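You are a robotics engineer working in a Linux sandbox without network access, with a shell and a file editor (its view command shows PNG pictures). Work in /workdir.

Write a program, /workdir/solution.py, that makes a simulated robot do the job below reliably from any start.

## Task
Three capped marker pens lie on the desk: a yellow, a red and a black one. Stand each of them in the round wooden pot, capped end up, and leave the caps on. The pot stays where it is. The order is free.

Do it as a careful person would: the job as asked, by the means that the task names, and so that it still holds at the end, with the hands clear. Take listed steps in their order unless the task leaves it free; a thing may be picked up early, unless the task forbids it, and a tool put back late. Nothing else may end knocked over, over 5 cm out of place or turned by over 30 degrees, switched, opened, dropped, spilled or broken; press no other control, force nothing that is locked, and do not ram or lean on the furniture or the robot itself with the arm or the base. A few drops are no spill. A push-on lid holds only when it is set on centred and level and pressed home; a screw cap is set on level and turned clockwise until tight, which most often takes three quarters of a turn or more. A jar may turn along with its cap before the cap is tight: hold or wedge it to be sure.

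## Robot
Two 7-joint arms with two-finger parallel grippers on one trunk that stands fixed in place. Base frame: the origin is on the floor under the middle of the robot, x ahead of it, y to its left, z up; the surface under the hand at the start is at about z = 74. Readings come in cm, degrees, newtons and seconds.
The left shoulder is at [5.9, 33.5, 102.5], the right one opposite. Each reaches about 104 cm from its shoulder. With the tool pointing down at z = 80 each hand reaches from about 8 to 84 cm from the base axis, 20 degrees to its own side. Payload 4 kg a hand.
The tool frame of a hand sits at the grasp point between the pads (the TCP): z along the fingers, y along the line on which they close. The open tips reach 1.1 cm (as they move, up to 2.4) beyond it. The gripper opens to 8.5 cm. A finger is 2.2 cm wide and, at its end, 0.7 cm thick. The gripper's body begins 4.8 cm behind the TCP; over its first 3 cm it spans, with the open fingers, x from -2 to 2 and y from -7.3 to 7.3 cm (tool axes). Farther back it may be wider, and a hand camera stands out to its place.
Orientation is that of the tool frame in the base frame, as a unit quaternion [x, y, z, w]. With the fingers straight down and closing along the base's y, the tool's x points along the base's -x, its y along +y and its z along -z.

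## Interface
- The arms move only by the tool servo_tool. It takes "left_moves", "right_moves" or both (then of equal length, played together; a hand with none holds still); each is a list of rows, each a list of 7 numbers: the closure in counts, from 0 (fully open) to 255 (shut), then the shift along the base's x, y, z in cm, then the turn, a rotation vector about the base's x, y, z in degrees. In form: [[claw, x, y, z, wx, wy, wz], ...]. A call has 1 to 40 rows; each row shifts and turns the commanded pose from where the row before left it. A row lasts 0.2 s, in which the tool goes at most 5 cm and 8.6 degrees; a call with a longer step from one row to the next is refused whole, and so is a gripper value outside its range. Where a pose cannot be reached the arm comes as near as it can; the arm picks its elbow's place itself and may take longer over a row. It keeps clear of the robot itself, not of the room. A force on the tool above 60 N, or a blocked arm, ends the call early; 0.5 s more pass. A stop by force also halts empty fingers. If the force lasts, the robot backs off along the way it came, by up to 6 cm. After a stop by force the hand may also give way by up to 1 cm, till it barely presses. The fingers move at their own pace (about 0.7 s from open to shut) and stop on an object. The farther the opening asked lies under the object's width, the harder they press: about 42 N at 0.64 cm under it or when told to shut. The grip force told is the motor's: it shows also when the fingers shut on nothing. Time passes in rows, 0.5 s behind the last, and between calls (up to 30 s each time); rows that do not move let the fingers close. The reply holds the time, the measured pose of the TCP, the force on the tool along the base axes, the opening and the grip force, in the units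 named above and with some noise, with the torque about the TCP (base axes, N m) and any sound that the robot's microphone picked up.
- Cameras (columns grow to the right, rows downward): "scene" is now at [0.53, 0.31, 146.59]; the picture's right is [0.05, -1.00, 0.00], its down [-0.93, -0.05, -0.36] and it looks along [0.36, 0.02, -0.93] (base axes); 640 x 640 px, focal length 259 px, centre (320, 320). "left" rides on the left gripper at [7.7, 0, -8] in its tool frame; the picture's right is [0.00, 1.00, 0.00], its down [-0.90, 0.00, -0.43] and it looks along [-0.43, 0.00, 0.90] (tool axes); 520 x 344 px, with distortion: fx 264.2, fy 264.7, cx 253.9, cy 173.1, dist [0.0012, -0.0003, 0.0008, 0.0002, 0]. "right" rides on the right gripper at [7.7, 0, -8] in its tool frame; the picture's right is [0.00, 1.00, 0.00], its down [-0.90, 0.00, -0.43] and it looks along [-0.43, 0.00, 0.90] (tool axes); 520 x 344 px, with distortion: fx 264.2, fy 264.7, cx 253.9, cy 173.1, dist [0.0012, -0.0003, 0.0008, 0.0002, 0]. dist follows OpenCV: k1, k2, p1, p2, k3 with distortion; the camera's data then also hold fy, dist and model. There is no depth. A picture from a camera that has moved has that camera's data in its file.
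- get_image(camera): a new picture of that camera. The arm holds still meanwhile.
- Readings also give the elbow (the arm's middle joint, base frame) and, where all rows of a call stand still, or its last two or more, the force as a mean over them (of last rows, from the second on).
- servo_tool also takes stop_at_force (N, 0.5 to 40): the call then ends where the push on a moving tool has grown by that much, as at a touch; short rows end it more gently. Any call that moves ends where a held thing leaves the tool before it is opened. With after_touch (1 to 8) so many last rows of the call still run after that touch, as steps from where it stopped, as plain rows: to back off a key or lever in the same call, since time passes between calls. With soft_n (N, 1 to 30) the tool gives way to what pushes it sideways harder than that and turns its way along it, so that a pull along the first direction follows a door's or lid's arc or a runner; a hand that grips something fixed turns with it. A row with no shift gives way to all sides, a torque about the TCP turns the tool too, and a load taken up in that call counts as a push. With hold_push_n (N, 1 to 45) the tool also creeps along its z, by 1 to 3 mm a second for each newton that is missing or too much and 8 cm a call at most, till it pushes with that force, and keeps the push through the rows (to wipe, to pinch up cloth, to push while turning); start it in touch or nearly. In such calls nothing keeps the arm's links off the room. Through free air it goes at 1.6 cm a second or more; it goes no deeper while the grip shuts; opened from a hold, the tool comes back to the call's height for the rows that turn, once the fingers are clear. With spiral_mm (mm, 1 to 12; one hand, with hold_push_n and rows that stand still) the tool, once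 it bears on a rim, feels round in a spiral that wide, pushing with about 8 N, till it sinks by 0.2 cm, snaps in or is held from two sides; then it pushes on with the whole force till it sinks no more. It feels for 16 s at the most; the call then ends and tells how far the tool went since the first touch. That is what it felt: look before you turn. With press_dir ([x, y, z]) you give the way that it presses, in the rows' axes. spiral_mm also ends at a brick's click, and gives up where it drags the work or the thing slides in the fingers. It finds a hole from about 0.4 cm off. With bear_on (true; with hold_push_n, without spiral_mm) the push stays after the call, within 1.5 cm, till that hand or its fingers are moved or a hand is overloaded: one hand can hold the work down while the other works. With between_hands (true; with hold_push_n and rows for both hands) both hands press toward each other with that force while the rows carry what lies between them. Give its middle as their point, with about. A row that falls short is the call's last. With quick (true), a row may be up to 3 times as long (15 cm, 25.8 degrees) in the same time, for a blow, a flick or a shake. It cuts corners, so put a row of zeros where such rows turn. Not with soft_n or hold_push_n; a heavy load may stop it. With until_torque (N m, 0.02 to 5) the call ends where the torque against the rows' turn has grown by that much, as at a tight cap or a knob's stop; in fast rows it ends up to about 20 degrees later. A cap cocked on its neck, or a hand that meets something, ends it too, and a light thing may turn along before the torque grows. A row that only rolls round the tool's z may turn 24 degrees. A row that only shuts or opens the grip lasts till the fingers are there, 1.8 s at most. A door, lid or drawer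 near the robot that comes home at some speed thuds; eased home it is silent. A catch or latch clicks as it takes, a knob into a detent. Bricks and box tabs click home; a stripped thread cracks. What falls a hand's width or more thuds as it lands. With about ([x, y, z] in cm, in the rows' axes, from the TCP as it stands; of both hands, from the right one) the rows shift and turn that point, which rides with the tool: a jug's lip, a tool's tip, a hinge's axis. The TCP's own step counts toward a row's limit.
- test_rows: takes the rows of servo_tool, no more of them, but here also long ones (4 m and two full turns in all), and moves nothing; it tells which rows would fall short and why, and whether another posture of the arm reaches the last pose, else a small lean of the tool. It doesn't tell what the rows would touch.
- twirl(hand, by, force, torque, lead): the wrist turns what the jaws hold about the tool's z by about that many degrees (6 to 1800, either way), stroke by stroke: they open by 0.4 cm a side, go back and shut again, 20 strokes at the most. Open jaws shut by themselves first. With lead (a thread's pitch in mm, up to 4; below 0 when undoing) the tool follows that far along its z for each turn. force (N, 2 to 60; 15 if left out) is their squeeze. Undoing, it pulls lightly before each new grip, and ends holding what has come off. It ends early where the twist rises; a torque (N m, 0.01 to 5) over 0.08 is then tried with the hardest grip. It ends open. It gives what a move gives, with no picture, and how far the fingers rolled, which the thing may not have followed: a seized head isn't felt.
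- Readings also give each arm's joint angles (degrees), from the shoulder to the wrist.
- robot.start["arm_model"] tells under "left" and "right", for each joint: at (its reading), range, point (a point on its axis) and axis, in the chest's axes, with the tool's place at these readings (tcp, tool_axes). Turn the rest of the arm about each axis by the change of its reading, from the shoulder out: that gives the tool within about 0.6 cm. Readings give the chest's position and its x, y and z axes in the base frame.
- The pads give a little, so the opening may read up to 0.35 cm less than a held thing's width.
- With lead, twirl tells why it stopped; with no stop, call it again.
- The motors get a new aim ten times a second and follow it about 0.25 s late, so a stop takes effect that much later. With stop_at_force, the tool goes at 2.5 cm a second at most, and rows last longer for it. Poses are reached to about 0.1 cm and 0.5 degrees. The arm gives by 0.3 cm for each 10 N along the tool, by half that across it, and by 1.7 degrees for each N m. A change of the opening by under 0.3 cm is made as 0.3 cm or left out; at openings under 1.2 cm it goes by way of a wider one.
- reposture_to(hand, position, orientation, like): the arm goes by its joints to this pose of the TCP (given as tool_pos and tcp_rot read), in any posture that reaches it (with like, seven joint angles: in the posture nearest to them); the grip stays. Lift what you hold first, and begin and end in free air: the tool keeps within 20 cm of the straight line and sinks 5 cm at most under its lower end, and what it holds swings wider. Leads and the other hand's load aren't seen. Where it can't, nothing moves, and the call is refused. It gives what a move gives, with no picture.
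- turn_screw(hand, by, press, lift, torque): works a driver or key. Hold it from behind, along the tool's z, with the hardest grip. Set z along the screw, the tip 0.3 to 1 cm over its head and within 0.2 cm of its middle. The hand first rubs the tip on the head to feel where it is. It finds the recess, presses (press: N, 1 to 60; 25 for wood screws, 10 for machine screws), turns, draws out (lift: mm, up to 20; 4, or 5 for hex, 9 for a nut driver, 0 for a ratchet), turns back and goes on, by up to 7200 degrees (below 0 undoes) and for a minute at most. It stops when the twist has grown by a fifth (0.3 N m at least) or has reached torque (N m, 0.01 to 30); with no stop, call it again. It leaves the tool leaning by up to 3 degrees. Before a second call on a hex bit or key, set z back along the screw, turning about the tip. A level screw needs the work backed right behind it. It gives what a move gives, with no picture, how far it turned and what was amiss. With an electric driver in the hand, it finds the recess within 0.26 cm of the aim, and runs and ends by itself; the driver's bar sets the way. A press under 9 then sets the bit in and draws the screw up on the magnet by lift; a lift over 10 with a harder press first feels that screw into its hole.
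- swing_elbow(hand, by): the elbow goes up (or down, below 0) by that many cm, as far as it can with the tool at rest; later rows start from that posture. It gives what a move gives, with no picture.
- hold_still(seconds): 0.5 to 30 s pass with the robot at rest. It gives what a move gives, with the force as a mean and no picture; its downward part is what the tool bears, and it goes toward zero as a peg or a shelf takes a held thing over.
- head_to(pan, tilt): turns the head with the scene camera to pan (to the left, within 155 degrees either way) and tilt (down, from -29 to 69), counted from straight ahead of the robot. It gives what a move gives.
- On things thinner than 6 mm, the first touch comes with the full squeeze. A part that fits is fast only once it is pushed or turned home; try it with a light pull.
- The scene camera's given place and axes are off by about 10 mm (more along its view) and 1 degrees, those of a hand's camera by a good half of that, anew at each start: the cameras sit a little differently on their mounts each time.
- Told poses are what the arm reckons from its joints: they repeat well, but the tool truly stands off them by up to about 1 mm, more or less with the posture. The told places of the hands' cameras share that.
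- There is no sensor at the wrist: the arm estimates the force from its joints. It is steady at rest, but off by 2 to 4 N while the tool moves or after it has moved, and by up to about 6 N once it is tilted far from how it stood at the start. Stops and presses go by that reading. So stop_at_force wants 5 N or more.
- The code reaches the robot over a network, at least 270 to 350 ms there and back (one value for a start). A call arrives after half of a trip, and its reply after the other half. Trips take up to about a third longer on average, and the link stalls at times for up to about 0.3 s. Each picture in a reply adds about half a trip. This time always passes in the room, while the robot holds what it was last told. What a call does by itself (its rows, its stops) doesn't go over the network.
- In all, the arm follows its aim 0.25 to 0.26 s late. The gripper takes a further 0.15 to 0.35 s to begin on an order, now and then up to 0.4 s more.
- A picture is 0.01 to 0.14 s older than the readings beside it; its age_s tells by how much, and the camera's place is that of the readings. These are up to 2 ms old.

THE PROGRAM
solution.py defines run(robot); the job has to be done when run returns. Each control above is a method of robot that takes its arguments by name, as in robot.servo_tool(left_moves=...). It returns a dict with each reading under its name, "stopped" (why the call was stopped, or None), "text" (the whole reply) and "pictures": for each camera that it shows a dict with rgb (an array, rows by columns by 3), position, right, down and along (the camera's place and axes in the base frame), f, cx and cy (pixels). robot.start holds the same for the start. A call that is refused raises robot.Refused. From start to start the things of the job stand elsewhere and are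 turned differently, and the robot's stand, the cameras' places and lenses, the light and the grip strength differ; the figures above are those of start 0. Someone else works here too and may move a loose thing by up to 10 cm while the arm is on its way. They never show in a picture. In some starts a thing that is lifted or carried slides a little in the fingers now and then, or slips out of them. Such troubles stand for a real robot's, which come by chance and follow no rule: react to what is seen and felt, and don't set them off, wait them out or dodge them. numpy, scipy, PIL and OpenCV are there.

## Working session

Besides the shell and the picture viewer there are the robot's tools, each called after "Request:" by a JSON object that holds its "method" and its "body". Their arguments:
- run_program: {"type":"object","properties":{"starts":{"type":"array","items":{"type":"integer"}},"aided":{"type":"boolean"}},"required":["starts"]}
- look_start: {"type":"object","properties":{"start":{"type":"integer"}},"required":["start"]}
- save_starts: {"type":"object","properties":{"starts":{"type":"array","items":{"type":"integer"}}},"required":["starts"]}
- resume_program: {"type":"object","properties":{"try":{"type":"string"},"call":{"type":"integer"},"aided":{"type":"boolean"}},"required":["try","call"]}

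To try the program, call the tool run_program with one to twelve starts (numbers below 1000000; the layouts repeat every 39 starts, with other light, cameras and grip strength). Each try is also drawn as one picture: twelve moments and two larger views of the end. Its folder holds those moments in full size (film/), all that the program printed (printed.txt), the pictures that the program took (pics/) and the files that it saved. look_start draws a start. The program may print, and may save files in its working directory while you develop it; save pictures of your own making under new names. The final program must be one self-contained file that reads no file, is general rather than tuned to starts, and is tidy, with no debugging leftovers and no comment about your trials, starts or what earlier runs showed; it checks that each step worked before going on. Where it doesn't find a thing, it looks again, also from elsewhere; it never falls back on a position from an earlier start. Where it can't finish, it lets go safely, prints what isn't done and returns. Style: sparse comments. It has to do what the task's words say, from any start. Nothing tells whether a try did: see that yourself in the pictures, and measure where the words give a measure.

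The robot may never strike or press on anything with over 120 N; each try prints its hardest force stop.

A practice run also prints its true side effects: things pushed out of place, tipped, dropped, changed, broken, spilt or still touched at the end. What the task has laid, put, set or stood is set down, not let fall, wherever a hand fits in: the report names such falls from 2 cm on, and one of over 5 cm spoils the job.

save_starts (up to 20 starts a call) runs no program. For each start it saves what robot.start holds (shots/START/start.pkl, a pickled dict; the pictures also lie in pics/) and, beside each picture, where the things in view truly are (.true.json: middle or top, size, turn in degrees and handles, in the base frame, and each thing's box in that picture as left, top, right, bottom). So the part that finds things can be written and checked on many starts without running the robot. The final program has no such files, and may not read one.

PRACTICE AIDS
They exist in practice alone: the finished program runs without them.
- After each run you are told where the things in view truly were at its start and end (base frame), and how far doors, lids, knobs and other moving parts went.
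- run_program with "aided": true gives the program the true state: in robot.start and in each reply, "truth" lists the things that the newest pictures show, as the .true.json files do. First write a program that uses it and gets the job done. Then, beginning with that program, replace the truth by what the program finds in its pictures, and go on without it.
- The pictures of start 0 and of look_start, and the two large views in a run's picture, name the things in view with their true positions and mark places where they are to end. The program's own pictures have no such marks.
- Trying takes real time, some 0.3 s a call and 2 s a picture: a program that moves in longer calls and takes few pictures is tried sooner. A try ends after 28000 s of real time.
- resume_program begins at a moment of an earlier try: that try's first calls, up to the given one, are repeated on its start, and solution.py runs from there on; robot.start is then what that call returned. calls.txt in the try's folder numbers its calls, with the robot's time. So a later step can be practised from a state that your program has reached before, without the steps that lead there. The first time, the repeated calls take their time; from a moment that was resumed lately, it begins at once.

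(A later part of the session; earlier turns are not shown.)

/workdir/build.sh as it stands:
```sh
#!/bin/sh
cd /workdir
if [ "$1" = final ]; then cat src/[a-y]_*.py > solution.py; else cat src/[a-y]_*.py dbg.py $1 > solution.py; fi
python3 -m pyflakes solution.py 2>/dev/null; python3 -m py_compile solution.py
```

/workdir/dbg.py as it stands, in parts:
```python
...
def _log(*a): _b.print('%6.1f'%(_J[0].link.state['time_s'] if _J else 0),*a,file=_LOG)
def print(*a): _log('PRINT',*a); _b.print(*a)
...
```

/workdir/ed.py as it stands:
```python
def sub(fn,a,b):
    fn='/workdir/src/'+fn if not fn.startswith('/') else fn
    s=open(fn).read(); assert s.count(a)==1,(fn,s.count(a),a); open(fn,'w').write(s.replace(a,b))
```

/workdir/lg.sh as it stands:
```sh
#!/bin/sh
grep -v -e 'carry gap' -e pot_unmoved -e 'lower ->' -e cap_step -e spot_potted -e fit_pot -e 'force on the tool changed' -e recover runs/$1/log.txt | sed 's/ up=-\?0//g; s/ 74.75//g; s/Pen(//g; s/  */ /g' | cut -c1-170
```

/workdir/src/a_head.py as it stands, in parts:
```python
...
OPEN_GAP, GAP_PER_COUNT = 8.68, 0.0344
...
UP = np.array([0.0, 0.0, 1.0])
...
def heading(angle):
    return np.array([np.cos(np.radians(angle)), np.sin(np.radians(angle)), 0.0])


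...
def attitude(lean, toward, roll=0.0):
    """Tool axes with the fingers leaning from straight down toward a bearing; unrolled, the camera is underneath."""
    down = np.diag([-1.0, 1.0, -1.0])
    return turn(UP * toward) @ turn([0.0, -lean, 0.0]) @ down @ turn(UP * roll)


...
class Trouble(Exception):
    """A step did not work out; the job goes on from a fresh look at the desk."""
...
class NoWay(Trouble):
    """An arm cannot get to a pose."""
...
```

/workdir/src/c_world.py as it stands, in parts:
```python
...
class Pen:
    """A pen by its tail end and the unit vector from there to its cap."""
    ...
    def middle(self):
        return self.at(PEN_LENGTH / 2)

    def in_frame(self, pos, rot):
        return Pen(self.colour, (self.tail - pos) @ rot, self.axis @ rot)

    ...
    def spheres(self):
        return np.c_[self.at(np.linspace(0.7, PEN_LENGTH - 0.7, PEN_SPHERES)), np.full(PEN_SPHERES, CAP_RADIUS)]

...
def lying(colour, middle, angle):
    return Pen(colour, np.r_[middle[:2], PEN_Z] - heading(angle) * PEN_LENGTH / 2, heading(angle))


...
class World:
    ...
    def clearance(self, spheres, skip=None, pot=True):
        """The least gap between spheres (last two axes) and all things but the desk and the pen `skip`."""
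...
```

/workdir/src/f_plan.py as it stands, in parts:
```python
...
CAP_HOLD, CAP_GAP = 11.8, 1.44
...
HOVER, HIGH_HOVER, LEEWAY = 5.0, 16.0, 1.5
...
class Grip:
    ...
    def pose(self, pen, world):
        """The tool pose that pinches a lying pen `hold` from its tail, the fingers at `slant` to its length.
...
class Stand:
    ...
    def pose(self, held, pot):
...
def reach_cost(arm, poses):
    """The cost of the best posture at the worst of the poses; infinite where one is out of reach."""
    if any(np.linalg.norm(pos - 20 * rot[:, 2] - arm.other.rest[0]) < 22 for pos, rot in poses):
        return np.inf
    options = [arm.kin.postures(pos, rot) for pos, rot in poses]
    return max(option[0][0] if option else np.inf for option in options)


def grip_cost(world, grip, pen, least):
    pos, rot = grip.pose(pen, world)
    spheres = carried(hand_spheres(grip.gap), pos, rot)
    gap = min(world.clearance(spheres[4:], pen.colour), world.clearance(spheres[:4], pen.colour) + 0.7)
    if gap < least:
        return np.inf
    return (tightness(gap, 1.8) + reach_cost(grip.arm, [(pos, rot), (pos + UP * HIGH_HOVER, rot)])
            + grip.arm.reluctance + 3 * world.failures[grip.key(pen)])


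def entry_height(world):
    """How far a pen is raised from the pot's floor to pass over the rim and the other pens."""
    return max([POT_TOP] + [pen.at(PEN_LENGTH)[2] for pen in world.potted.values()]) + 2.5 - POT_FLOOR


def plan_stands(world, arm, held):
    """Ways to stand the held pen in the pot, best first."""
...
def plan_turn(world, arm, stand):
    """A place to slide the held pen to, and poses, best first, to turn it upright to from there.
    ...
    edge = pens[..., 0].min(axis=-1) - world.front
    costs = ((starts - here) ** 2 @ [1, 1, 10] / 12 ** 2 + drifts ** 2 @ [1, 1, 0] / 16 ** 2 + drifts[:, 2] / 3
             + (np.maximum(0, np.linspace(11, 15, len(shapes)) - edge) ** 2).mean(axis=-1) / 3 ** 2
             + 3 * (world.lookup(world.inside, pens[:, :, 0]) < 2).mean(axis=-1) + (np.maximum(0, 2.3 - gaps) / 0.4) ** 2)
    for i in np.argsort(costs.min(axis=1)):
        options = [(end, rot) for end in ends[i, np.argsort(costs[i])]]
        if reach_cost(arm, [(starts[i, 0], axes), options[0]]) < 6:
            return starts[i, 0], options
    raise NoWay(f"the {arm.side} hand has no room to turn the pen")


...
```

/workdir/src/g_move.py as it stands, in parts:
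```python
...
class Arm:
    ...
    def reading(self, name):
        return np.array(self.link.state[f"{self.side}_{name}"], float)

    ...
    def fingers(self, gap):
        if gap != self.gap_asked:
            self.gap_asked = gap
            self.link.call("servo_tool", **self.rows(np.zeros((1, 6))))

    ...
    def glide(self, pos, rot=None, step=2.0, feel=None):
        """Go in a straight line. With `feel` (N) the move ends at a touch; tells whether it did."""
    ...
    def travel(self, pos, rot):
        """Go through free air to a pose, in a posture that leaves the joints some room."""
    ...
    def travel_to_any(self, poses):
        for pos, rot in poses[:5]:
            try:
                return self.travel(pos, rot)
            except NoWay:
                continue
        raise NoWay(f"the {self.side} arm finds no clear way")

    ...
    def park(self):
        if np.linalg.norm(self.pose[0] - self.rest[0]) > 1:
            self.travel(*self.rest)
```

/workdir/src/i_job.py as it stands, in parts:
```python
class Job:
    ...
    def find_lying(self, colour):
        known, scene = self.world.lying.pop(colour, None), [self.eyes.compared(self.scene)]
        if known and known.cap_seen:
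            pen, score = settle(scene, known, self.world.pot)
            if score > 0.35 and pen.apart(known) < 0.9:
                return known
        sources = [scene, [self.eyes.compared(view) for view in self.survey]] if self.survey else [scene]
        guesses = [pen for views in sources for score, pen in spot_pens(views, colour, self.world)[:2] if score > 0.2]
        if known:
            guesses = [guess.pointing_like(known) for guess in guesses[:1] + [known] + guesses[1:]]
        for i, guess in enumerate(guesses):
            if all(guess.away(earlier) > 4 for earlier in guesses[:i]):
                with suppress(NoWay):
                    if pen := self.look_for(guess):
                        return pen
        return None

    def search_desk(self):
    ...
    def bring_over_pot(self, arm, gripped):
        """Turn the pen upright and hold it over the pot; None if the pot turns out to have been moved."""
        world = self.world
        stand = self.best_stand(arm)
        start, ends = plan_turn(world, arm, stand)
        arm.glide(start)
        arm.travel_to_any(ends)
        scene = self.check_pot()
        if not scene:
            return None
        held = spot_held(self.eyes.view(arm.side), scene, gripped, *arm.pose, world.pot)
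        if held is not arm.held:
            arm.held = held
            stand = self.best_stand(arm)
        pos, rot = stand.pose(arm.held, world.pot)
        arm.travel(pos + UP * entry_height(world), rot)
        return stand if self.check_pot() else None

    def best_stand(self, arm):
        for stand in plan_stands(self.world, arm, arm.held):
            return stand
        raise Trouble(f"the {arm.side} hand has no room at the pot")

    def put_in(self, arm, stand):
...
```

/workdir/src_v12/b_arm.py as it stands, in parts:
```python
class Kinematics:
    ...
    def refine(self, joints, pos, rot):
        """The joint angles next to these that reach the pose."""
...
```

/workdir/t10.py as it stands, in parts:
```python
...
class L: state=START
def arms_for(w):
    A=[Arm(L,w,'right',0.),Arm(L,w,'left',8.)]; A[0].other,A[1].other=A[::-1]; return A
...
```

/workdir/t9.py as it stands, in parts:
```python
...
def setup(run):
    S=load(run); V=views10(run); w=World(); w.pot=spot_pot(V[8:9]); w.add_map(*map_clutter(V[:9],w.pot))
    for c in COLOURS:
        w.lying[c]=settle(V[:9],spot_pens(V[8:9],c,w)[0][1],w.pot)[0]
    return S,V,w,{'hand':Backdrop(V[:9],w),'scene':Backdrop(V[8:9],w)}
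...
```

Request:
{"method": "run_program", "body": {"starts": [205,211,214,217,220,223], "aided": true}}

```text
start 205: the program ran to its end; ended at 617 s after 282 calls; force stops 0; side effects: none; picture: runs/016_start205/film.png
truly, at the start (base frame, cm): marker pen middle [40.0, 10.9, 74.7], turned 0.0 degrees; pen pot top [45.1, -6.6, 75.2], turned 179.0 degrees; marker pen middle [40.8, -20.5, 74.7], turned -1.0 degrees; marker pen middle [30.9, -25.6, 74.7], turned 0.0 degrees; burl pen pot middle [45.1, -6.6, 79.1], turned 179.0 degrees; tablet computer middle [60.7, 7.7, 84.1], turned -89.0 degrees; marker cap middle [40.0, 5.0, 74.8], turned 0.0 degrees; computer mouse middle [47.4, -39.1, 76.5], turned -150.0 degrees; toy elephant middle [75.4, -23.4, 84.7], turned -70.0 degrees; audio interface monitor knob middle [71.1, -26.0, 78.2], turned to 135.0 degrees (shut 0.0, open 270.0); near screen middle [76.7, -28.5, 113.6], turned -103.0 degrees; mouse mat middle [43.4, -37.6, 74.1], turned -4.0 degrees; audio interface phantom switch middle [70.6, -18.5, 78.0], turned to -0.0 degrees (shut 0.0, open 50.0); marker cap middle [40.7, -26.4, 74.8], turned -1.0 degrees; three-way outlet splitter middle [65.2, -56.9, 75.4], turned 8.0 degrees; interface lead middle [65.8, -15.3, 74.5]
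truly, at the end (base frame, cm): marker pen middle [45.7, -4.0, 81.2], turned 158.0 degrees; pen pot top [45.1, -6.6, 75.2], turned 179.0 degrees; marker pen middle [47.4, -8.0, 81.3], turned -140.0 degrees; marker pen middle [43.3, -8.6, 81.2], turned -114.0 degrees; headphones middle [44.1, 46.5, 78.6], turned -160.0 degrees; little desk lamp middle [64.8, 56.0, 101.7], turned 0.0 degrees; computer mouse middle [47.4, -39.1, 76.5], turned -150.0 degrees; mouse mat middle [43.4, -37.6, 74.1], turned -4.0 degrees; mug middle [62.8, 38.2, 80.8], turned -55.0 degrees; marker cap middle [42.5, -10.1, 86.9], turned -114.0 degrees; marker cap middle [48.4, -9.3, 86.9], turned -140.0 degrees; near screen middle [76.7, -28.5, 113.6], turned -103.0 degrees; far screen middle [76.2, 26.7, 113.6], turned -74.0 degrees
truly, parts that move: audio interface monitor knob turns from 0 (shut) to 270 (open) degrees: 135 at the start, 135 to 135 on the way, 135 at the end; audio interface phantom switch turns from 0 (shut) to 50 (open) degrees: -0 at the start, -0 to -0 on the way, -0 at the end; audio interface gain knob turns from 0 (shut) to 270 (open) degrees: 0 at the start, 0 to 0 on the way, 0 at the end; tablet power button slides from 0 (shut) to 1 (open) mm: -0 at the start, -0 to -0 on the way, -0 at the end
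INJECT red [ 38. -14.  77.] [ 38. -28.  77.]
the red pen slipped out of the fingers; looking again
INJECT red [ 45. -16.  78.] [ 38. -28.  80.]
the red pen slipped out of the fingers; looking again
INJECT black [ 49. -20.  78.] [ 40. -27.  84.]
the black pen slipped out of the fingers; looking again
the right arm finds no clear way; looking again
the right arm finds no clear way; looking again
all three pens stand in the pot

start 211: the program ran to its end; ended at 504 s after 217 calls; force stops 0; side effects: none; picture: runs/016_start211/film.png
truly, at the start (base frame, cm): marker pen middle [35.0, 10.9, 74.7], turned 0.0 degrees; pen pot top [43.0, 0.0, 75.2], turned 0.0 degrees; marker pen middle [35.8, -20.5, 74.7], turned -1.0 degrees; marker pen middle [25.9, -25.6, 74.7], turned 0.0 degrees; tablet computer middle [55.7, 7.7, 84.1], turned -89.0 degrees; burl pen pot middle [43.0, 0.0, 79.1], turned 0.0 degrees; far screen middle [71.2, 26.7, 113.6], turned -74.0 degrees; near screen middle [71.7, -28.5, 113.6], turned -103.0 degrees; computer mouse middle [42.4, -39.1, 76.5], turned -150.0 degrees; mouse mat middle [38.4, -37.6, 74.1], turned -4.0 degrees; marker cap middle [35.0, 5.0, 74.8], turned 0.0 degrees; marker cap middle [35.7, -26.4, 74.8], turned -1.0 degrees; toy elephant middle [70.4, -23.4, 84.7], turned -70.0 degrees; audio interface gain knob middle [66.1, -14.0, 78.2], turned to 0.0 degrees (shut 0.0, open 270.0); audio interface monitor knob middle [66.1, -26.0, 78.2], turned to 135.0 degrees (shut 0.0, open 270.0); interface lead middle [60.8, -15.3, 74.5]
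truly, at the end (base frame, cm): marker pen middle [45.0, -1.9, 81.3], turned -178.0 degrees; pen pot top [43.0, 0.0, 75.2], turned 0.0 degrees; marker pen middle [43.6, 2.7, 81.3], turned 164.0 degrees; little desk lamp middle [59.8, 56.0, 101.7], turned 0.0 degrees; headphones middle [39.1, 46.5, 78.6], turned -160.0 degrees; computer mouse middle [42.4, -39.1, 76.5], turned -150.0 degrees; mug middle [57.8, 38.2, 80.8], turned -55.0 degrees; mouse mat middle [38.4, -37.6, 74.1], turned -4.0 degrees; near screen middle [71.7, -28.5, 113.6], turned -103.0 degrees; far screen middle [71.2, 26.7, 113.6], turned -74.0 degrees; three-way outlet splitter middle [60.2, -56.9, 75.4], turned 8.0 degrees; marker cap middle [44.0, 4.2, 87.0], turned 164.0 degrees; toy elephant middle [70.4, -23.4, 84.7], turned -70.0 degrees; marker cap middle [40.1, -3.2, 87.0], turned -159.0 degrees; audio interface monitor knob middle [66.1, -26.0, 78.2], turned to 135.0 degrees (shut 0.0, open 270.0)
truly, parts that move: audio interface gain knob turns from 0 (shut) to 270 (open) degrees: 0 at the start, 0 to 0 on the way, 0 at the end; audio interface monitor knob turns from 0 (shut) to 270 (open) degrees: 135 at the start, 135 to 135 on the way, 135 at the end; audio interface phantom switch turns from 0 (shut) to 50 (open) degrees: -0 at the start, -0 to -0 on the way, -0 at the end
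INJECT red [ 37. -13.  76.] [ 37. -27.  77.]
the red pen slipped out of the fingers; looking again
INJECT red [ 38. -12.  77.] [ 37. -26.  77.]
the red pen slipped out of the fingers; looking again
INJECT red [ 41. -12.  77.] [ 40. -26.  77.]
the red pen slipped out of the fingers; looking again
all three pens stand in the pot

start 214: the program ran to its end; ended at 531 s after 226 calls; force stops 0; side effects: none; picture: runs/016_start214/film.png
truly, at the start (base frame, cm): marker pen middle [40.0, 15.9, 74.7], turned 0.0 degrees; pen pot top [48.0, 5.0, 75.2], turned 0.0 degrees; marker pen middle [40.8, -15.5, 74.7], turned -1.0 degrees; marker pen middle [30.9, -20.6, 74.7], turned 0.0 degrees; tablet power button middle [64.2, 23.7, 94.1], slid to -0.0 (shut 0.0, open 0.1); computer mouse middle [47.4, -34.1, 76.5], turned -150.0 degrees; marker cap middle [40.7, -21.4, 74.8], turned -1.0 degrees; tablet computer middle [60.7, 12.7, 84.1], turned -89.0 degrees; mouse mat middle [43.4, -32.6, 74.1], turned -4.0 degrees; marker cap middle [30.9, -26.5, 74.8], turned 0.0 degrees; far screen middle [76.2, 31.7, 113.6], turned -74.0 degrees; audio interface monitor knob middle [71.1, -21.0, 78.2], turned to 135.0 degrees (shut 0.0, open 270.0); toy elephant middle [75.4, -18.4, 84.7], turned -70.0 degrees; burl pen pot middle [48.0, 5.0, 79.1], turned 0.0 degrees; audio interface phantom switch middle [70.6, -13.5, 78.0], turned to -0.0 degrees (shut 0.0, open 50.0); near screen middle [76.7, -23.5, 113.6], turned -103.0 degrees
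truly, at the end (base frame, cm): marker pen middle [45.5, 6.0, 81.3], turned -177.0 degrees; pen pot top [48.0, 5.0, 75.2], turned 0.0 degrees; marker pen middle [47.9, 7.8, 81.3], turned 145.0 degrees; headphones middle [44.1, 51.5, 78.6], turned -160.0 degrees; tablet power button middle [64.2, 23.7, 94.1], slid to -0.0 (shut 0.0, open 0.1); computer mouse middle [47.4, -34.1, 76.5], turned -150.0 degrees; mouse mat middle [43.4, -32.6, 74.1], turned -4.0 degrees; little desk lamp middle [64.8, 61.0, 101.7], turned 0.0 degrees; mug middle [62.8, 43.2, 80.8], turned -55.0 degrees; far screen middle [76.2, 31.7, 113.6], turned -74.0 degrees; marker cap middle [47.9, 9.2, 87.0], turned 145.0 degrees; marker cap middle [44.0, 6.6, 87.0], turned -177.0 degrees; near screen middle [76.7, -23.5, 113.6], turned -103.0 degrees; three-way outlet splitter middle [65.2, -51.9, 75.4], turned 8.0 degrees
truly, parts that move: tablet power button slides from 0 (shut) to 1 (open) mm: -0 at the start, -0 to -0 on the way, -0 at the end; audio interface monitor knob turns from 0 (shut) to 270 (open) degrees: 135 at the start, 135 to 135 on the way, 135 at the end; audio interface phantom switch turns from 0 (shut) to 50 (open) degrees: -0 at the start, -0 to -0 on the way, -0 at the end; audio interface gain knob turns from 0 (shut) to 270 (open) degrees: 0 at the start, 0 to 0 on the way, 0 at the end
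INJECT red [ 49. -19.  76.] [ 41. -16.  87.]
the red pen slipped out of the fingers; looking again
INJECT red [ 38. -21.  76.] [ 36. -11.  86.]
the red pen slipped out of the fingers; looking again
INJECT red [ 44. -23.  77.] [ 40. -10.  77.]
the red pen slipped out of the fingers; looking again
all three pens stand in the pot

start 217: the program ran to its end; ended at 1116 s after 472 calls; force stops 0; side effects: none; picture: runs/016_start217/film.png
truly, at the start (base frame, cm): marker pen middle [35.0, 10.9, 74.7], turned 0.0 degrees; pen pot top [43.0, 0.0, 75.2], turned 0.0 degrees; marker pen middle [35.8, -20.5, 74.7], turned -1.0 degrees; marker pen middle [25.9, -25.6, 74.7], turned 0.0 degrees; tablet power button middle [59.2, 18.7, 94.1], slid to -0.0 (shut 0.0, open 0.1); tablet computer middle [55.7, 7.7, 84.1], turned -89.0 degrees; near screen middle [71.7, -28.5, 113.6], turned -103.0 degrees; computer mouse middle [42.4, -39.1, 76.5], turned -150.0 degrees; toy elephant middle [70.4, -23.4, 84.7], turned -70.0 degrees; audio interface monitor knob middle [66.1, -26.0, 78.2], turned to 135.0 degrees (shut 0.0, open 270.0); mouse mat middle [38.4, -37.6, 74.1], turned -4.0 degrees; far screen middle [71.2, 26.7, 113.6], turned -74.0 degrees; marker cap middle [35.7, -26.4, 74.8], turned -1.0 degrees; burl pen pot middle [43.0, 0.0, 79.1], turned 0.0 degrees; audio interface phantom switch middle [65.6, -18.5, 78.0], turned to -0.0 degrees (shut 0.0, open 50.0); interface lead middle [60.8, -15.3, 74.5]
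truly, at the end (base frame, cm): marker pen middle [44.7, -1.9, 81.2], turned 169.0 degrees; pen pot top [43.0, 0.0, 75.2], turned 0.0 degrees; marker pen middle [43.3, 1.3, 81.3], turned 168.0 degrees; little desk lamp middle [59.8, 56.0, 101.7], turned 0.0 degrees; headphones middle [39.1, 46.5, 78.6], turned -160.0 degrees; computer mouse middle [42.4, -39.1, 76.5], turned -150.0 degrees; tablet power button middle [59.2, 18.7, 94.1], slid to -0.0 (shut 0.0, open 0.1); mug middle [57.8, 38.2, 80.8], turned -55.0 degrees; mouse mat middle [38.4, -37.6, 74.1], turned -4.0 degrees; near screen middle [71.7, -28.5, 113.6], turned -103.0 degrees; far screen middle [71.2, 26.7, 113.6], turned -74.0 degrees; three-way outlet splitter middle [60.2, -56.9, 75.4], turned 8.0 degrees; toy elephant middle [70.4, -23.4, 84.7], turned -70.0 degrees; audio interface monitor knob middle [66.1, -26.0, 78.2], turned to 135.0 degrees (shut 0.0, open 270.0); marker cap middle [45.6, -3.6, 86.8], turned 169.0 degrees
truly, parts that move: tablet power button slides from 0 (shut) to 1 (open) mm: -0 at the start, -0 to -0 on the way, -0 at the end; audio interface monitor knob turns from 0 (shut) to 270 (open) degrees: 135 at the start, 135 to 135 on the way, 135 at the end; audio interface phantom switch turns from 0 (shut) to 50 (open) degrees: -0 at the start, -0 to -0 on the way, -0 at the end; audio interface gain knob turns from 0 (shut) to 270 (open) degrees: 0 at the start, 0 to 0 on the way, 0 at the end
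INJECT red [ 39. -11.  77.] [ 39. -25.  77.]
the red pen slipped out of the fingers; looking again
INJECT red [ 50. -18.  78.] [ 38. -23.  82.]
the red pen slipped out of the fingers; looking again
INJECT black [ 29. -18.  77.] [ 29. -32.  77.]
the black pen slipped out of the fingers; looking again
the right hand has no room to turn the pen; looking again
the right hand has no room to turn the pen; looking again
the right hand has no room to turn the pen; looking again
the right hand has no room to turn the pen; looking again
the right hand has no room to turn the pen; looking again
the right hand has no room to turn the pen; looking again
the right hand has no room to turn the pen; looking again
the right hand has no room to turn the pen; looking again
all three pens stand in the pot

start 220: the program ran to its end; ended at 394 s after 179 calls; force stops 0; side effects: none; picture: runs/016_start220/film.png
truly, at the start (base frame, cm): marker pen middle [40.0, 15.9, 74.7], turned 0.0 degrees; pen pot top [48.0, 5.0, 75.2], turned 0.0 degrees; marker pen middle [40.8, -15.5, 74.7], turned -1.0 degrees; marker pen middle [30.9, -20.6, 74.7], turned 0.0 degrees; tablet power button middle [64.2, 23.7, 94.1], slid to -0.0 (shut 0.0, open 0.1); tablet computer middle [60.7, 12.7, 84.1], turned -89.0 degrees; burl pen pot middle [48.0, 5.0, 79.1], turned 0.0 degrees; marker cap middle [40.0, 10.0, 74.8], turned 0.0 degrees; near screen middle [76.7, -23.5, 113.6], turned -103.0 degrees; computer mouse middle [47.4, -34.1, 76.5], turned -150.0 degrees; marker cap middle [40.7, -21.4, 74.8], turned -1.0 degrees; mouse mat middle [43.4, -32.6, 74.1], turned -4.0 degrees; far screen middle [76.2, 31.7, 113.6], turned -74.0 degrees; toy elephant middle [75.4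, -18.4, 84.7], turned -70.0 degrees; audio interface monitor knob middle [71.1, -21.0, 78.2], turned to 135.0 degrees (shut 0.0, open 270.0); marker cap middle [30.9, -26.5, 74.8], turned 0.0 degrees
truly, at the end (base frame, cm): marker pen middle [45.2, 5.1, 81.3], turned 159.0 degrees; pen pot top [48.0, 5.0, 75.2], turned 0.0 degrees; marker pen middle [48.8, 7.6, 81.3], turned 145.0 degrees; marker pen middle [48.4, 4.6, 80.2], turned -13.0 degrees; headphones middle [44.1, 51.5, 78.6], turned -160.0 degrees; tablet power button middle [64.2, 23.7, 94.1], slid to -0.0 (shut 0.0, open 0.1); computer mouse middle [47.4, -34.1, 76.5], turned -150.0 degrees; mouse mat middle [43.4, -32.6, 74.1], turned -4.0 degrees; little desk lamp middle [64.8, 61.0, 101.7], turned 0.0 degrees; mug middle [62.8, 43.2, 80.8], turned -55.0 degrees; far screen middle [76.2, 31.7, 113.6], turned -74.0 degrees; marker cap middle [49.4, 9.0, 87.0], turned 145.0 degrees; marker cap middle [47.4, 8.4, 84.5], turned -13.0 degrees; marker cap middle [43.7, 5.1, 87.0], turned 159.0 degrees; near screen middle [76.7, -23.5, 113.6], turned -103.0 degrees; three-way outlet splitter middle [65.2, -51.9, 75.4], turned 8.0 degrees
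truly, parts that move: tablet power button slides from 0 (shut) to 1 (open) mm: -0 at the start, -0 to -0 on the way, -0 at the end; audio interface monitor knob turns from 0 (shut) to 270 (open) degrees: 135 at the start, 135 to 135 on the way, 135 at the end; audio interface phantom switch turns from 0 (shut) to 50 (open) degrees: -0 at the start, -0 to -0 on the way, -0 at the end; audio interface gain knob turns from 0 (shut) to 270 (open) degrees: 0 at the start, 0 to 0 on the way, 0 at the end
INJECT red [42. -8. 77.] [ 42. -22.  77.]
the red pen slipped out of the fingers; looking again
INJECT black [47.  4. 92.] [ 45.   3. 105.]
the black pen slipped out of the fingers; looking again
INJECT yellow [39. 29. 76.] [39. 15. 76.]
the yellow pen slipped out of the fingers; looking again
all three pens stand in the pot

start 223: the program ran to its end; ended at 559 s after 242 calls; force stops 0; side effects: none; picture: runs/016_start223/film.png
truly, at the start (base frame, cm): marker pen middle [40.0, 10.9, 74.7], turned 0.0 degrees; pen pot top [48.0, 0.0, 75.2], turned 0.0 degrees; marker pen middle [40.8, -20.5, 74.7], turned -1.0 degrees; marker pen middle [30.9, -25.6, 74.7], turned 0.0 degrees; tablet power button middle [64.2, 18.7, 94.1], slid to -0.0 (shut 0.0, open 0.1); tablet computer middle [60.7, 7.7, 84.1], turned -89.0 degrees; burl pen pot middle [48.0, 0.0, 79.1], turned 0.0 degrees; marker cap middle [40.0, 5.0, 74.8], turned 0.0 degrees; far screen middle [76.2, 26.7, 113.6], turned -74.0 degrees; computer mouse middle [47.4, -39.1, 76.5], turned -150.0 degrees; marker cap middle [40.7, -26.4, 74.8], turned -1.0 degrees; near screen middle [76.7, -28.5, 113.6], turned -103.0 degrees; mouse mat middle [43.4, -37.6, 74.1], turned -4.0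 degrees; marker cap middle [30.9, -31.5, 74.8], turned 0.0 degrees; mug middle [62.8, 38.2, 80.8], turned -55.0 degrees; headphones middle [44.1, 46.5, 78.6], turned -160.0 degrees
truly, at the end (base frame, cm): marker pen middle [45.9, -1.6, 81.3], turned -165.0 degrees; pen pot top [48.0, 0.0, 75.2], turned 0.0 degrees; marker pen middle [50.7, -0.1, 81.3], turned -6.0 degrees; marker pen middle [48.6, 2.7, 81.3], turned 100.0 degrees; headphones middle [44.1, 46.5, 78.6], turned -160.0 degrees; little desk lamp middle [64.8, 56.0, 101.7], turned 0.0 degrees; computer mouse middle [47.4, -39.1, 76.5], turned -150.0 degrees; mouse mat middle [43.4, -37.6, 74.1], turned -4.0 degrees; mug middle [62.8, 38.2, 80.8], turned -55.0 degrees; tablet power button middle [64.2, 18.7, 94.1], slid to -0.0 (shut 0.0, open 0.1); near screen middle [76.7, -28.5, 113.6], turned -103.0 degrees; far screen middle [76.2, 26.7, 113.6], turned -74.0 degrees
truly, parts that move: tablet power button slides from 0 (shut) to 1 (open) mm: -0 at the start, -0 to -0 on the way, -0 at the end; audio interface monitor knob turns from 0 (shut) to 270 (open) degrees: 135 at the start, 135 to 135 on the way, 135 at the end; audio interface phantom switch turns from 0 (shut) to 50 (open) degrees: -0 at the start, -0 to -0 on the way, -0 at the end; audio interface gain knob turns from 0 (shut) to 270 (open) degrees: 0 at the start, 0 to 0 on the way, 0 at the end
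INJECT red [ 44. -23.  77.] [ 44. -22.  91.]
the red pen slipped out of the fingers; looking again
INJECT black [ 53. -18.  78.] [ 42. -26.  82.]
the black pen slipped out of the fingers; looking again
INJECT black [ 41. -12.  76.] [ 38. -26.  76.]
the black pen slipped out of the fingers; looking again
all three pens stand in the pot
```

```bash
cd /workdir && ./lg.sh 016_start217 | sed -n '14,50p'; ./lg.sh 016_start217 | tail -22;  echo; ./lg.sh 016_start205 | sed -n '18,70p'
```

```text
 132.3 measure_pen V19 red mid=[ 41.8 -18.29 ] b=-91 cap=True) -> red mid=[ 41.8 -18.16 ] b=-91 cap=True) 
 147.4 INJECT red tail [ 50.09 -18.49 77.73] cap [ 37.54 -22.64 82.33]
 150.3 PRINT the red pen slipped out of the fingers; looking again
 165.8 measure_pen V21 red mid=[ 42. -19.25 ] b=-168 cap=True) 16 -> red mid=[ 41.91 -19.32 ] b=-168 cap=True) 
 169.5 pick Grip(right 11.8 48 False c=2.0) black mid=[ 25.85 -26.52 ] b=-90 cap=True)
 181.0 measure_pen V24 black mid=[ 25.85 -26.52 ] b=-90 cap=True) -> black mid=[ 25.86 -26.28 ] b=-90 cap=True) 
 190.9 INJECT black tail [ 29.25 -17.51 77.08] cap [ 29.35 -31.51 77.09]
 194.2 PRINT the black pen slipped out of the fingers; looking again
 206.6 measure_pen V26 black mid=[ 29.25 -24.75 ] b=-88 cap=True) 16 -> black mid=[ 29.29 -24.78 ] b=-90 cap=True) 
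 210.9 pick Grip(right 11.8 55 False c=2.0) black mid=[ 29.29 -24.78 ] b=-90 cap=True)
 221.8 measure_pen V29 black mid=[ 29.29 -24.78 ] b=-90 cap=True) -> black mid=[ 29.23 -24.61 ] b=-90 cap=False) 
 240.7 held 31 30 like 0.50 0.44 same
 248.5 put_in right Stand(75 75 c=0.1)
 304.7 plan_shift -> [2.70, Grip(right 7 90 False c=0.1), red mid=[ 43.91 -17.32 ] b=-78 cap=True)] 
 304.7 plan_shift -> [2.29, Grip(right 7 90 False c=0.0), yellow mid=[32.94 23.89] b=-90 cap=True)] 
 304.7 pick Grip(right 7 90 False c=0.0) yellow mid=[34.94 9.89] b=-90 cap=True)
 319.3 measure_pen V38 yellow mid=[34.94 9.89] b=-90 cap=True) -> yellow mid=[34.91 9.92] b=-90 cap=True) 
 327.6 lay Grip(right 7 90 False c=0.0) yellow mid=[32.94 23.89] b=-90 cap=True)
 354.1 measure_pen V40 yellow mid=[32.75 24. ] b=-88 cap=True) 16 -> yellow mid=[32.9 23.92] b=-90 cap=True) 
 354.1 pick Grip(right 11.8 55 False c=0.6) yellow mid=[32.9 23.92] b=-90 cap=True)
 363.2 measure_pen V42 yellow mid=[32.9 23.92] b=-90 cap=True) -> yellow mid=[32.84 24.05] b=-90 cap=True) 
 383.9 held 44 43 like 0.56 0.28 same
 393.8 put_in right Stand(75 -45 c=0.3)
 443.0 plan_shift -> [6.90, Grip(right 7 90 False c=0.1), red mid=[ 43.91 -17.32 ] b=-78 cap=True)] 
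 443.0 pick Grip(right 7 90 False c=0.1) red mid=[ 41.91 -19.32 ] b=-168 cap=True)
 455.4 measure_pen V51 red mid=[ 41.91 -19.32 ] b=-168 cap=True) -> red mid=[ 41.83 -19.28 ] b=-168 cap=True) 
 463.8 lay Grip(right 7 90 False c=0.1) red mid=[ 43.91 -17.32 ] b=-78 cap=True)
 485.6 measure_pen V53 red mid=[ 44. -17.25 ] b=-76 cap=True) 16 -> red mid=[ 43.97 -17.2 ] b=-78 cap=True) 
 485.6 pick Grip(right 11.8 48 False c=4.9) red mid=[ 43.97 -17.2 ] b=-78 cap=True)
 492.2 measure_pen V55 red mid=[ 43.97 -17.2 ] b=-78 cap=True) -> red mid=[ 43.91 -17. ] b=-78 cap=True) 
 500.8 PRINT the right hand has no room to turn the pen; looking again
 502.1 put_back right
 504.7 lay Grip(right 11.8 48 False c=4.9) red mid=[ 39.91 -19. ] b=-63 cap=True)
 523.8 measure_pen V57 red mid=[ 40. -19. ] b=-64 cap=True) 16 -> red mid=[ 40.11 -19.24 ] b=-63 cap=True) 
 541.8 pick Grip(right 11.8 68 False c=6.6) red mid=[ 40.11 -19.24 ] b=-63 cap=True)
 557.4 measure_pen V62 red mid=[ 40.11 -19.24 ] b=-63 cap=True) -> red mid=[ 40.04 -19.17 ] b=-63 cap=True) 
 565.5 PRINT the right hand has no room to turn the pen; looking again
 856.6 measure_pen V92 red mid=[ 39.75 -19. ] b=-60 cap=True) 16 -> red mid=[ 39.87 -19.18 ] b=-61 cap=True) 
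 874.5 plan_shift -> [11.06, Grip(right 7 90 False c=0.1), red mid=[ 39.87 -19.18 ] b=-61 cap=True)] cpu 2.2
 874.5 pick Grip(right 11.8 55 False c=10.8) red mid=[ 39.87 -19.18 ] b=-61 cap=True)
 892.9 measure_pen V97 red mid=[ 39.87 -19.18 ] b=-61 cap=True) -> red mid=[ 39.74 -19.02 ] b=-61 cap=True) 
 901.4 PRINT the right hand has no room to turn the pen; looking again
 902.6 put_back right
 905.2 lay Grip(right 11.8 55 False c=10.8) red mid=[ 39.74 -19.02 ] b=-61 cap=True)
 924.4 measure_pen V99 red mid=[ 40. -19.25 ] b=-60 cap=True) 16 -> red mid=[ 39.96 -19.11 ] b=-61 cap=True) 
 942.5 plan_shift -> [11.15, Grip(right 7 90 True c=0.1), red mid=[ 43.96 -19.11 ] b=-76 cap=True)] cpu 2.3
 942.5 pick Grip(right 11.8 62 False c=11.4) red mid=[ 39.96 -19.11 ] b=-61 cap=True)
 960.5 measure_pen V104 red mid=[ 39.96 -19.11 ] b=-61 cap=True) -> red mid=[ 39.83 -19.05 ] b=-61 cap=True) 
 968.9 PRINT the right hand has no room to turn the pen; looking again
 970.2 put_back right
 973.0 lay Grip(right 11.8 62 False c=11.4) red mid=[ 43.83 -19.05 ] b=-76 cap=True)
 991.9 measure_pen V106 red mid=[ 43.75 -19.25 ] b=-76 cap=True) 16 -> red mid=[ 43.86 -19.24 ] b=-75 cap=True) 
1009.5 plan_shift -> [10.54, Grip(right 7 90 False c=0.0), red mid=[ 43.86 -19.24 ] b=-75 cap=True)] cpu 2.4
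1009.5 pick Grip(right 11.8 48 False c=10.5) red mid=[ 43.86 -19.24 ] b=-75 cap=True)
1028.0 measure_pen V111 red mid=[ 43.86 -19.24 ] b=-75 cap=True) -> red mid=[ 43.77 -19.07 ] b=-75 cap=True) 
1045.1 held 113 112 like 0.58 0.56 same
1052.8 put_in right Stand(105 185 c=4.2)
1116.1 PRINT all three pens stand in the pot
1116.1 END [black mid=[43.2 0.48 82.34] b=90 up=83 cap=True), red mid=[40.08 -0.1 82.11] b=-176 up=73 cap=True), yellow mid=[44.96 -2.44 82.12] b=-55 up=74 cap=True)] [43

 174.3 pick Grip(right 11.8 48 False c=0.8) black mid=[ 30.96 -26.51 ] b=-90 cap=True)
 183.6 measure_pen V24 black mid=[ 30.96 -26.51 ] b=-90 cap=True) -> black mid=[ 31.06 -26.43 ] b=-90 cap=True) 
 198.5 INJECT black tail [ 49.5 -19.62 77.68] cap [ 39.56 -27.35 83.8 ]
 201.6 PRINT the black pen slipped out of the fingers; looking again
 216.1 measure_pen V26 black mid=[ 42.25 -23.25 ] b=-140 cap=True) 16 -> black mid=[ 42.31 -23.43 ] b=-143 cap=True) 
 219.5 plan_shift -> [13.49, Grip(right 4.5 72 True c=9.7), black mid=[ 54.31 -21.43 ] b=-98 cap=True)] 
 219.5 plan_shift -> [16.57, Grip(right 2 90 True c=9.1), red mid=[ 33.27 -18.68 ] b=-87 cap=True)] 
 219.5 plan_shift -> [1.10, Grip(right 7 90 False c=0.0), yellow mid=[38.07 19.92] b=-90 cap=True)] 
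 219.5 pick Grip(right 7 90 False c=0.0) yellow mid=[40.07 9.92] b=-90 cap=True)
 233.4 measure_pen V29 yellow mid=[40.07 9.92] b=-90 cap=True) -> yellow mid=[40.04 9.94] b=-90 cap=True) 
 241.5 lay Grip(right 7 90 False c=0.0) yellow mid=[38.07 19.92] b=-90 cap=True)
 266.7 measure_pen V31 yellow mid=[38. 20. ] b=-88 cap=True) 16 -> yellow mid=[38.11 19.98] b=-90 cap=True) 
 266.7 pick Grip(right 11.8 55 False c=0.3) yellow mid=[38.11 19.98] b=-90 cap=True)
 275.6 measure_pen V33 yellow mid=[38.11 19.98] b=-90 cap=True) -> yellow mid=[38.2 20.1 ] b=-90 cap=True) 
 294.0 held 35 34 like 0.70 0.38 same
 300.2 put_in right Stand(75 75 c=0.1)
 337.9 plan_shift -> [13.50, Grip(right 4.5 72 True c=9.7), black mid=[ 54.31 -21.43 ] b=-98 cap=True)] 
 337.9 plan_shift -> [16.57, Grip(right 2 90 True c=9.1), red mid=[ 33.27 -18.68 ] b=-87 cap=True)] 
 337.9 pick Grip(right 4.5 72 True c=9.7) black mid=[ 42.31 -23.43 ] b=-143 cap=True)
 349.3 measure_pen V41 black mid=[ 42.31 -23.43 ] b=-143 cap=True) -> black mid=[ 42.33 -23.38 ] b=-143 cap=True) 
 357.1 lay Grip(right 4.5 72 True c=9.7) black mid=[ 54.31 -21.43 ] b=-98 cap=True)
 357.1 short right hand would fall short: row 7, 8 (row 7: joint 6, 7 at its end (1 is at the shoulder); short by 1.3 cm and 6.0 degrees; another posture of the arm reach
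 358.5 PRINT the right arm finds no clear way; looking again
 362.4 put_back right
 383.6 lay Grip(right 4.5 72 True c=9.7) black mid=[ 54.33 -21.38 ] b=-83 cap=True)
 403.8 measure_pen V43 black mid=[ 54.25 -21.5 ] b=-80 cap=True) 16 -> black mid=[ 54.39 -21.51 ] b=-82 cap=True) 
 419.1 pick Grip(right 11.8 62 False c=0.5) black mid=[ 54.39 -21.51 ] b=-82 cap=True)
 423.9 PRINT the right arm finds no clear way; looking again
 438.5 pick Grip(right 11.8 68 False c=1.2) black mid=[ 54.39 -21.51 ] b=-82 cap=True)
 445.4 measure_pen V51 black mid=[ 54.39 -21.51 ] b=-82 cap=True) -> black mid=[ 54.41 -21.4 ] b=-82 cap=True) 
 464.7 held 53 52 like 0.66 0.37 same
 469.9 put_in right Stand(90 210 c=0.1)
 506.2 plan_shift -> [3.64, Grip(right 9 90 False c=0.5), red mid=[ 47.27 -20.68 ] b=-117 cap=True)] 
 506.2 pick Grip(right 9 90 False c=0.5) red mid=[ 41.27 -20.68 ] b=-132 cap=True)
 516.0 measure_pen V59 red mid=[ 41.27 -20.68 ] b=-132 cap=True) -> red mid=[ 41.09 -20.61 ] b=-133 cap=True) 
 524.2 lay Grip(right 9 90 False c=0.5) red mid=[ 47.27 -20.68 ] b=-117 cap=True)
 543.8 measure_pen V61 red mid=[ 47. -20.75 ] b=-116 cap=True) 16 -> red mid=[ 47.3 -20.62 ] b=-117 cap=True) 
 543.8 pick Grip(right 11.8 62 False c=1.0) red mid=[ 47.3 -20.62 ] b=-117 cap=True)
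 551.7 measure_pen V63 red mid=[ 47.3 -20.62 ] b=-117 cap=True) -> red mid=[ 47.38 -20.54 ] b=-117 cap=True) 
 570.6 held 65 64 like 0.90 0.74 same
 577.0 put_in right Stand(105 -15 c=0.4)
 616.8 PRINT all three pens stand in the pot
 616.8 END [black mid=[43.44 -8.94 82.14] b=-122 up=74 cap=True), red mid=[47.34 -8.35 82.12] b=-40 up=74 cap=True), yellow mid=[45.78 -3.67 82.16] b=74 up=75 cap=True)] 
```

```bash
cd /workdir && grep -e spot_potted runs/016_start217/log.txt | sed -n '1,12p' | cut -c1-200; cat > t21.py <<'E'
exec(open('t10.py').read().split("def one")[0])
S,V,w,B=setup('016_start217'); A=arms_for(w); w.lying={}
def P(c,m,b,up):
    ax=heading(b)*np.cos(np.radians(up))+UP*np.sin(np.radians(up)); return Pen(c,np.array(m)-7*ax,ax)
w.potted={'black':P('black',[43.2,0.48,82.34],90,83),'yellow':P('yellow',[44.96,-2.44,82.12],-55,74)}
w.pot=np.array([43,0,74.])
sample=lying('red',w.pot,0)
for arm in A:
  for sl in (55,48):
    held=sample.in_frame(*Grip(arm,CAP_HOLD,sl).pose(sample,w))
    for s in plan_stands(w,arm,held)[:5]:
        pos,rot=s.pose(held,w.pot); print(arm.side,sl,s,'reach %.1f'%reach_cost(arm,[(pos,rot),(pos+UP*entry_height(w),rot)]))
E
python3 t21.py
```

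```text
 294.0    spot_potted [V34, V35] black [43.1  0.1 74. ] -> None 
 304.7    spot_potted [V34, V35, V36] black [43.1  0.1 74. ] -> Pen(black mid=[43.3   0.88 82.38] b=76 up=86 cap=True) 
 432.3    spot_potted [V47, V48] black [43. -0. 74.] -> None 
 432.3    spot_potted [V47, V48] yellow [43. -0. 74.] -> Pen(yellow mid=[44.17 -2.54 82.17] b=-65 up=75 cap=True) 
 443.0    spot_potted [V47, V48, V49] black [43. -0. 74.] -> Pen(black mid=[43.2   0.78 82.38] b=76 up=86 cap=True) 
 443.0    spot_potted [V47, V48, V49] yellow [43. -0. 74.] -> Pen(yellow mid=[44.17 -2.54 82.17] b=-65 up=75 cap=True) 
 531.1    spot_potted [V58, V59] black [43. -0. 74.] -> None 
 531.1    spot_potted [V58, V59] yellow [43. -0. 74.] -> Pen(yellow mid=[44.17 -2.54 82.17] b=-65 up=75 cap=True) 
 541.8    spot_potted [V58, V59, V60] black [43. -0. 74.] -> Pen(black mid=[43.2   0.78 82.38] b=76 up=86 cap=True) 
 541.8    spot_potted [V58, V59, V60] yellow [43. -0. 74.] -> Pen(yellow mid=[44.17 -2.54 82.17] b=-65 up=75 cap=True) 
 595.7    spot_potted [V65, V66] black [43. -0. 74.] -> None 
 595.7    spot_potted [V65, V66] yellow [43. -0. 74.] -> Pen(yellow mid=[44.17 -2.54 82.17] b=-65 up=75 cap=True) 
right 55 Stand(toward=np.float64(90.0), side=np.float64(190.0), cost=np.float64(1.906460906170575)) reach 0.2
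right 55 Stand(toward=np.float64(15.0), side=np.float64(135.0), cost=np.float64(3.9254239107121824)) reach 0.5
right 55 Stand(toward=np.float64(105.0), side=np.float64(185.0), cost=np.float64(5.077313850044434)) reach 0.0
right 55 Stand(toward=np.float64(120.0), side=np.float64(200.0), cost=np.float64(7.1463462437559775)) reach 0.0
right 48 Stand(toward=np.float64(90.0), side=np.float64(190.0), cost=np.float64(1.6828903745395898)) reach 0.1
right 48 Stand(toward=np.float64(15.0), side=np.float64(135.0), cost=np.float64(3.645279150984441)) reach 0.2
right 48 Stand(toward=np.float64(120.0), side=np.float64(200.0), cost=np.float64(4.608779583256693)) reach 0.0
right 48 Stand(toward=np.float64(105.0), side=np.float64(185.0), cost=np.float64(4.83499052318272)) reach 0.0
right 48 Stand(toward=np.float64(135.0), side=np.float64(175.0), cost=np.float64(16.492796091611886)) reach 0.0
left 55 Stand(toward=np.float64(-15.0), side=np.float64(-135.0), cost=np.float64(4.6370690957594976)) reach 0.5
left 55 Stand(toward=np.float64(-105.0), side=np.float64(-125.0), cost=np.float64(4.763091597769867)) reach 0.0
left 55 Stand(toward=np.float64(-90.0), side=np.float64(-110.0), cost=np.float64(7.011184400163111)) reach 0.1
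left 55 Stand(toward=np.float64(-120.0), side=np.float64(-160.0), cost=np.float64(15.80204632547601)) reach 0.0
left 48 Stand(toward=np.float64(-105.0), side=np.float64(-125.0), cost=np.float64(4.101797618583813)) reach 0.0
left 48 Stand(toward=np.float64(-15.0), side=np.float64(-135.0), cost=np.float64(4.384395075889353)) reach 0.2
left 48 Stand(toward=np.float64(-90.0), side=np.float64(-110.0), cost=np.float64(6.105694409815042)) reach 0.1
left 48 Stand(toward=np.float64(-75.0), side=np.float64(-175.0), cost=np.float64(7.720707411424038)) reach 1.5
left 48 Stand(toward=np.float64(-120.0), side=np.float64(-160.0), cost=np.float64(10.339539723584696)) reach 0.0
```

```bash
cd /workdir && cat > t21.py <<'E'
exec(open('t10.py').read().split("def one")[0])
S,V,w,B=setup('016_start217'); A=arms_for(w); w.lying={}
def P(c,m,b,up):
    ax=heading(b)*np.cos(np.radians(up))+UP*np.sin(np.radians(up)); return Pen(c,np.array(m)-7*ax,ax)
w.potted={'black':P('black',[43.2,0.78,82.38],76,86),'yellow':P('yellow',[44.17,-2.54,82.17],-65,75)}
w.pot=np.array([43,0,74.]); arm=A[0]
for n,pen,sl in((55,lying('red',[43.91,-17],-78),48),(62,lying('red',[40.04,-19.17],-63),68)):
    L.state=dict(START,**S[n]['state']); pos,rot=Grip(arm,CAP_HOLD,sl).pose(pen,w); arm.held=pen.in_frame(pos,rot)
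    j=arm.kin.refine(arm.reading('joint angles'),pos+UP*1.5,rot); L.state['right_joint angles']=j; L.state['right_tool_pos']=pos+UP*1.5; L.state['right_finger_gap']=1.5
    for s in plan_stands(w,arm,arm.held)[:4]:
        try: r=plan_turn(w,arm,s)[0]
        except NoWay: r='none'
        p,ro=s.pose(arm.held,w.pot)
        print(sl,s.toward,s.side,round(s.cost,1),r,'here reach %.1f'%reach_cost(arm,[(pos,rot)]),[round(reach_cost(arm,[(np.r_[x,y,p[2]+2],ro)]),1) for x,y in((40,-25),(50,-25),(50,-15))])
E
python3 t21.py
```

```text
48 15.0 135.0 4.6 none here reach 0.0 [inf, inf, inf]
48 105.0 185.0 5.2 [ 45.08 -22.5   79.13] here reach 0.0 [np.float64(0.0), np.float64(0.0), np.float64(0.0)]
48 90.0 170.0 5.5 [ 45.08 -22.5   79.13] here reach 0.0 [np.float64(0.0), np.float64(0.0), np.float64(0.0)]
48 120.0 200.0 7.1 [ 39.08 -22.5   79.13] here reach 0.0 [np.float64(0.0), np.float64(0.0), np.float64(0.0)]
68 15.0 135.0 5.4 none here reach 0.0 [inf, inf, inf]
68 90.0 -30.0 7.5 [ 42.46 -23.92  79.24] here reach 0.0 [np.float64(0.0), np.float64(0.0), np.float64(0.0)]
68 105.0 165.0 15.0 [ 42.46 -23.92  79.24] here reach 0.0 [np.float64(0.0), np.float64(0.0), np.float64(0.0)]
68 120.0 160.0 15.6 [ 36.46 -23.92  79.24] here reach 0.0 [np.float64(0.0), np.float64(0.0), np.float64(0.0)]
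```

```bash
cd /workdir && python3 - <<'E'
from ed import sub
sub('f_plan.py','''    raise NoWay(f"the {arm.side} hand has no room to turn the pen")
''','''    return None
''')
sub('f_plan.py','''    gap = min(world.clearance(spheres[4:], pen.colour), world.clearance(spheres[:4], pen.colour) + 0.7)
    if gap < least:
''','''    gap = min(world.clearance(spheres[4:], pen.colour), world.clearance(spheres[:4], pen.colour) + 0.7,
              world.clearance(spheres + np.r_[UP * HIGH_HOVER, 0], pen.colour) - 0.5)
    if gap < least:
''')
sub('i_job.py','''        stand = self.best_stand(arm)
        start, ends = plan_turn(world, arm, stand)
        arm.glide(start)
        arm.travel_to_any(ends)
''','''        stand = self.turn_upright(arm)
''')
sub('i_job.py','''            stand = self.best_stand(arm)
''','''            stand = min(plan_stands(world, arm, held), default=stand,
                        key=lambda other: other.cost + ((other.toward - stand.toward) / 40) ** 2)
''')
sub('i_job.py','''    def best_stand(self, arm):
        for stand in plan_stands(self.world, arm, arm.held):
            return stand
        raise Trouble(f"the {arm.side} hand has no room at the pot")
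''','''    def turn_upright(self, arm):
        for stand in plan_stands(self.world, arm, arm.held):
            if way := plan_turn(self.world, arm, stand):
                start, ends = way
                arm.glide(start)
                arm.travel_to_any(ends)
                return stand
        raise Trouble(f"the {arm.side} hand has no room to stand the pen")
''')
import glob,re
for f in sorted(glob.glob('runs/01*/log.txt')):
    P={}
    for l in open(f):
        if ' pick ' in l: break
        m=re.search(r'measure_pen.*-> Pen\((\w+) mid=\[\s*([-\d.]+)\s+([-\d.]+).*b=(-?\d+)',l)
        if m: P[m[1]]=(float(m[2]),float(m[3]),int(m[4]))
    if len(P)==3:
        r=P['red']; d=[P['black'][0]-r[0]+9.9,P['black'][1]-r[1]+5.1,P['yellow'][0]-r[0]+.85,P['yellow'][1]-r[1]-31.4]
        if max(map(abs,d))>0.7: print(f,P)
    else: print(f,'few',P)
E
grep -l 'not where it was\|pot has been' runs/01*/printed.txt
```

```text
runs/010_start122/log.txt few {'red': (45.87, -16.55, -91), 'yellow': (45.04, 14.89, -90)}
runs/010_start78/log.txt few {'red': (35.93, -16.63, -91), 'yellow': (35.16, 14.83, -90)}
runs/012_start198/printed.txt
runs/015_start205/printed.txt
```

```bash
cd /workdir && cat > x_pot.py <<'E'


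# fault injection: the left hand pushes the pot aside at chosen moments
_n=[0]; _true=[None]
def _push(job,d):
    arm=job.arms[1]; w=job.world; pot=w.pot.copy() if _true[0] is None else _true[0]
    rot=attitude(35,-90,180); start=pot+[0,13,4.5]
    keep=w.pot; w.pot=pot
    arm.fingers(0.0); arm.travel(start+UP*14,rot); arm.glide(start,rot)
    arm.glide(pot+[0,8.2-d,4.5],rot,step=0.5); arm.glide(start,rot); arm.glide(start+UP*16,rot); arm.park(); arm.fingers(OPEN_GAP)
    w.pot=keep; _true[0]=pot-[0,d,0]; _log('PUSH',d); _b.print('PUSH',d,'at pick',_n[0])
_pick=Job.pick
def _p(self,grip,pen,leeway):
    seed=int(abs(self.link.robot.start['right_tool_pos'][0]*1000))
    when,mode,d=[(1,'b',5),(2,'a',4),(2,'b',2),(3,'b',6),(1,'a',7),(2,'b',5)][seed%6]
    _n[0]+=1
    if _n[0]==when and mode=='a': _push(self,d)
    r=_pick(self,grip,pen,leeway)
    if _n[0]==when and mode=='b' and r.middle[1]<self.world.pot[1]: _push(self,d)
    return r
Job.pick=_p
E
./build.sh x_pot.py
```

```text
(no output)
```

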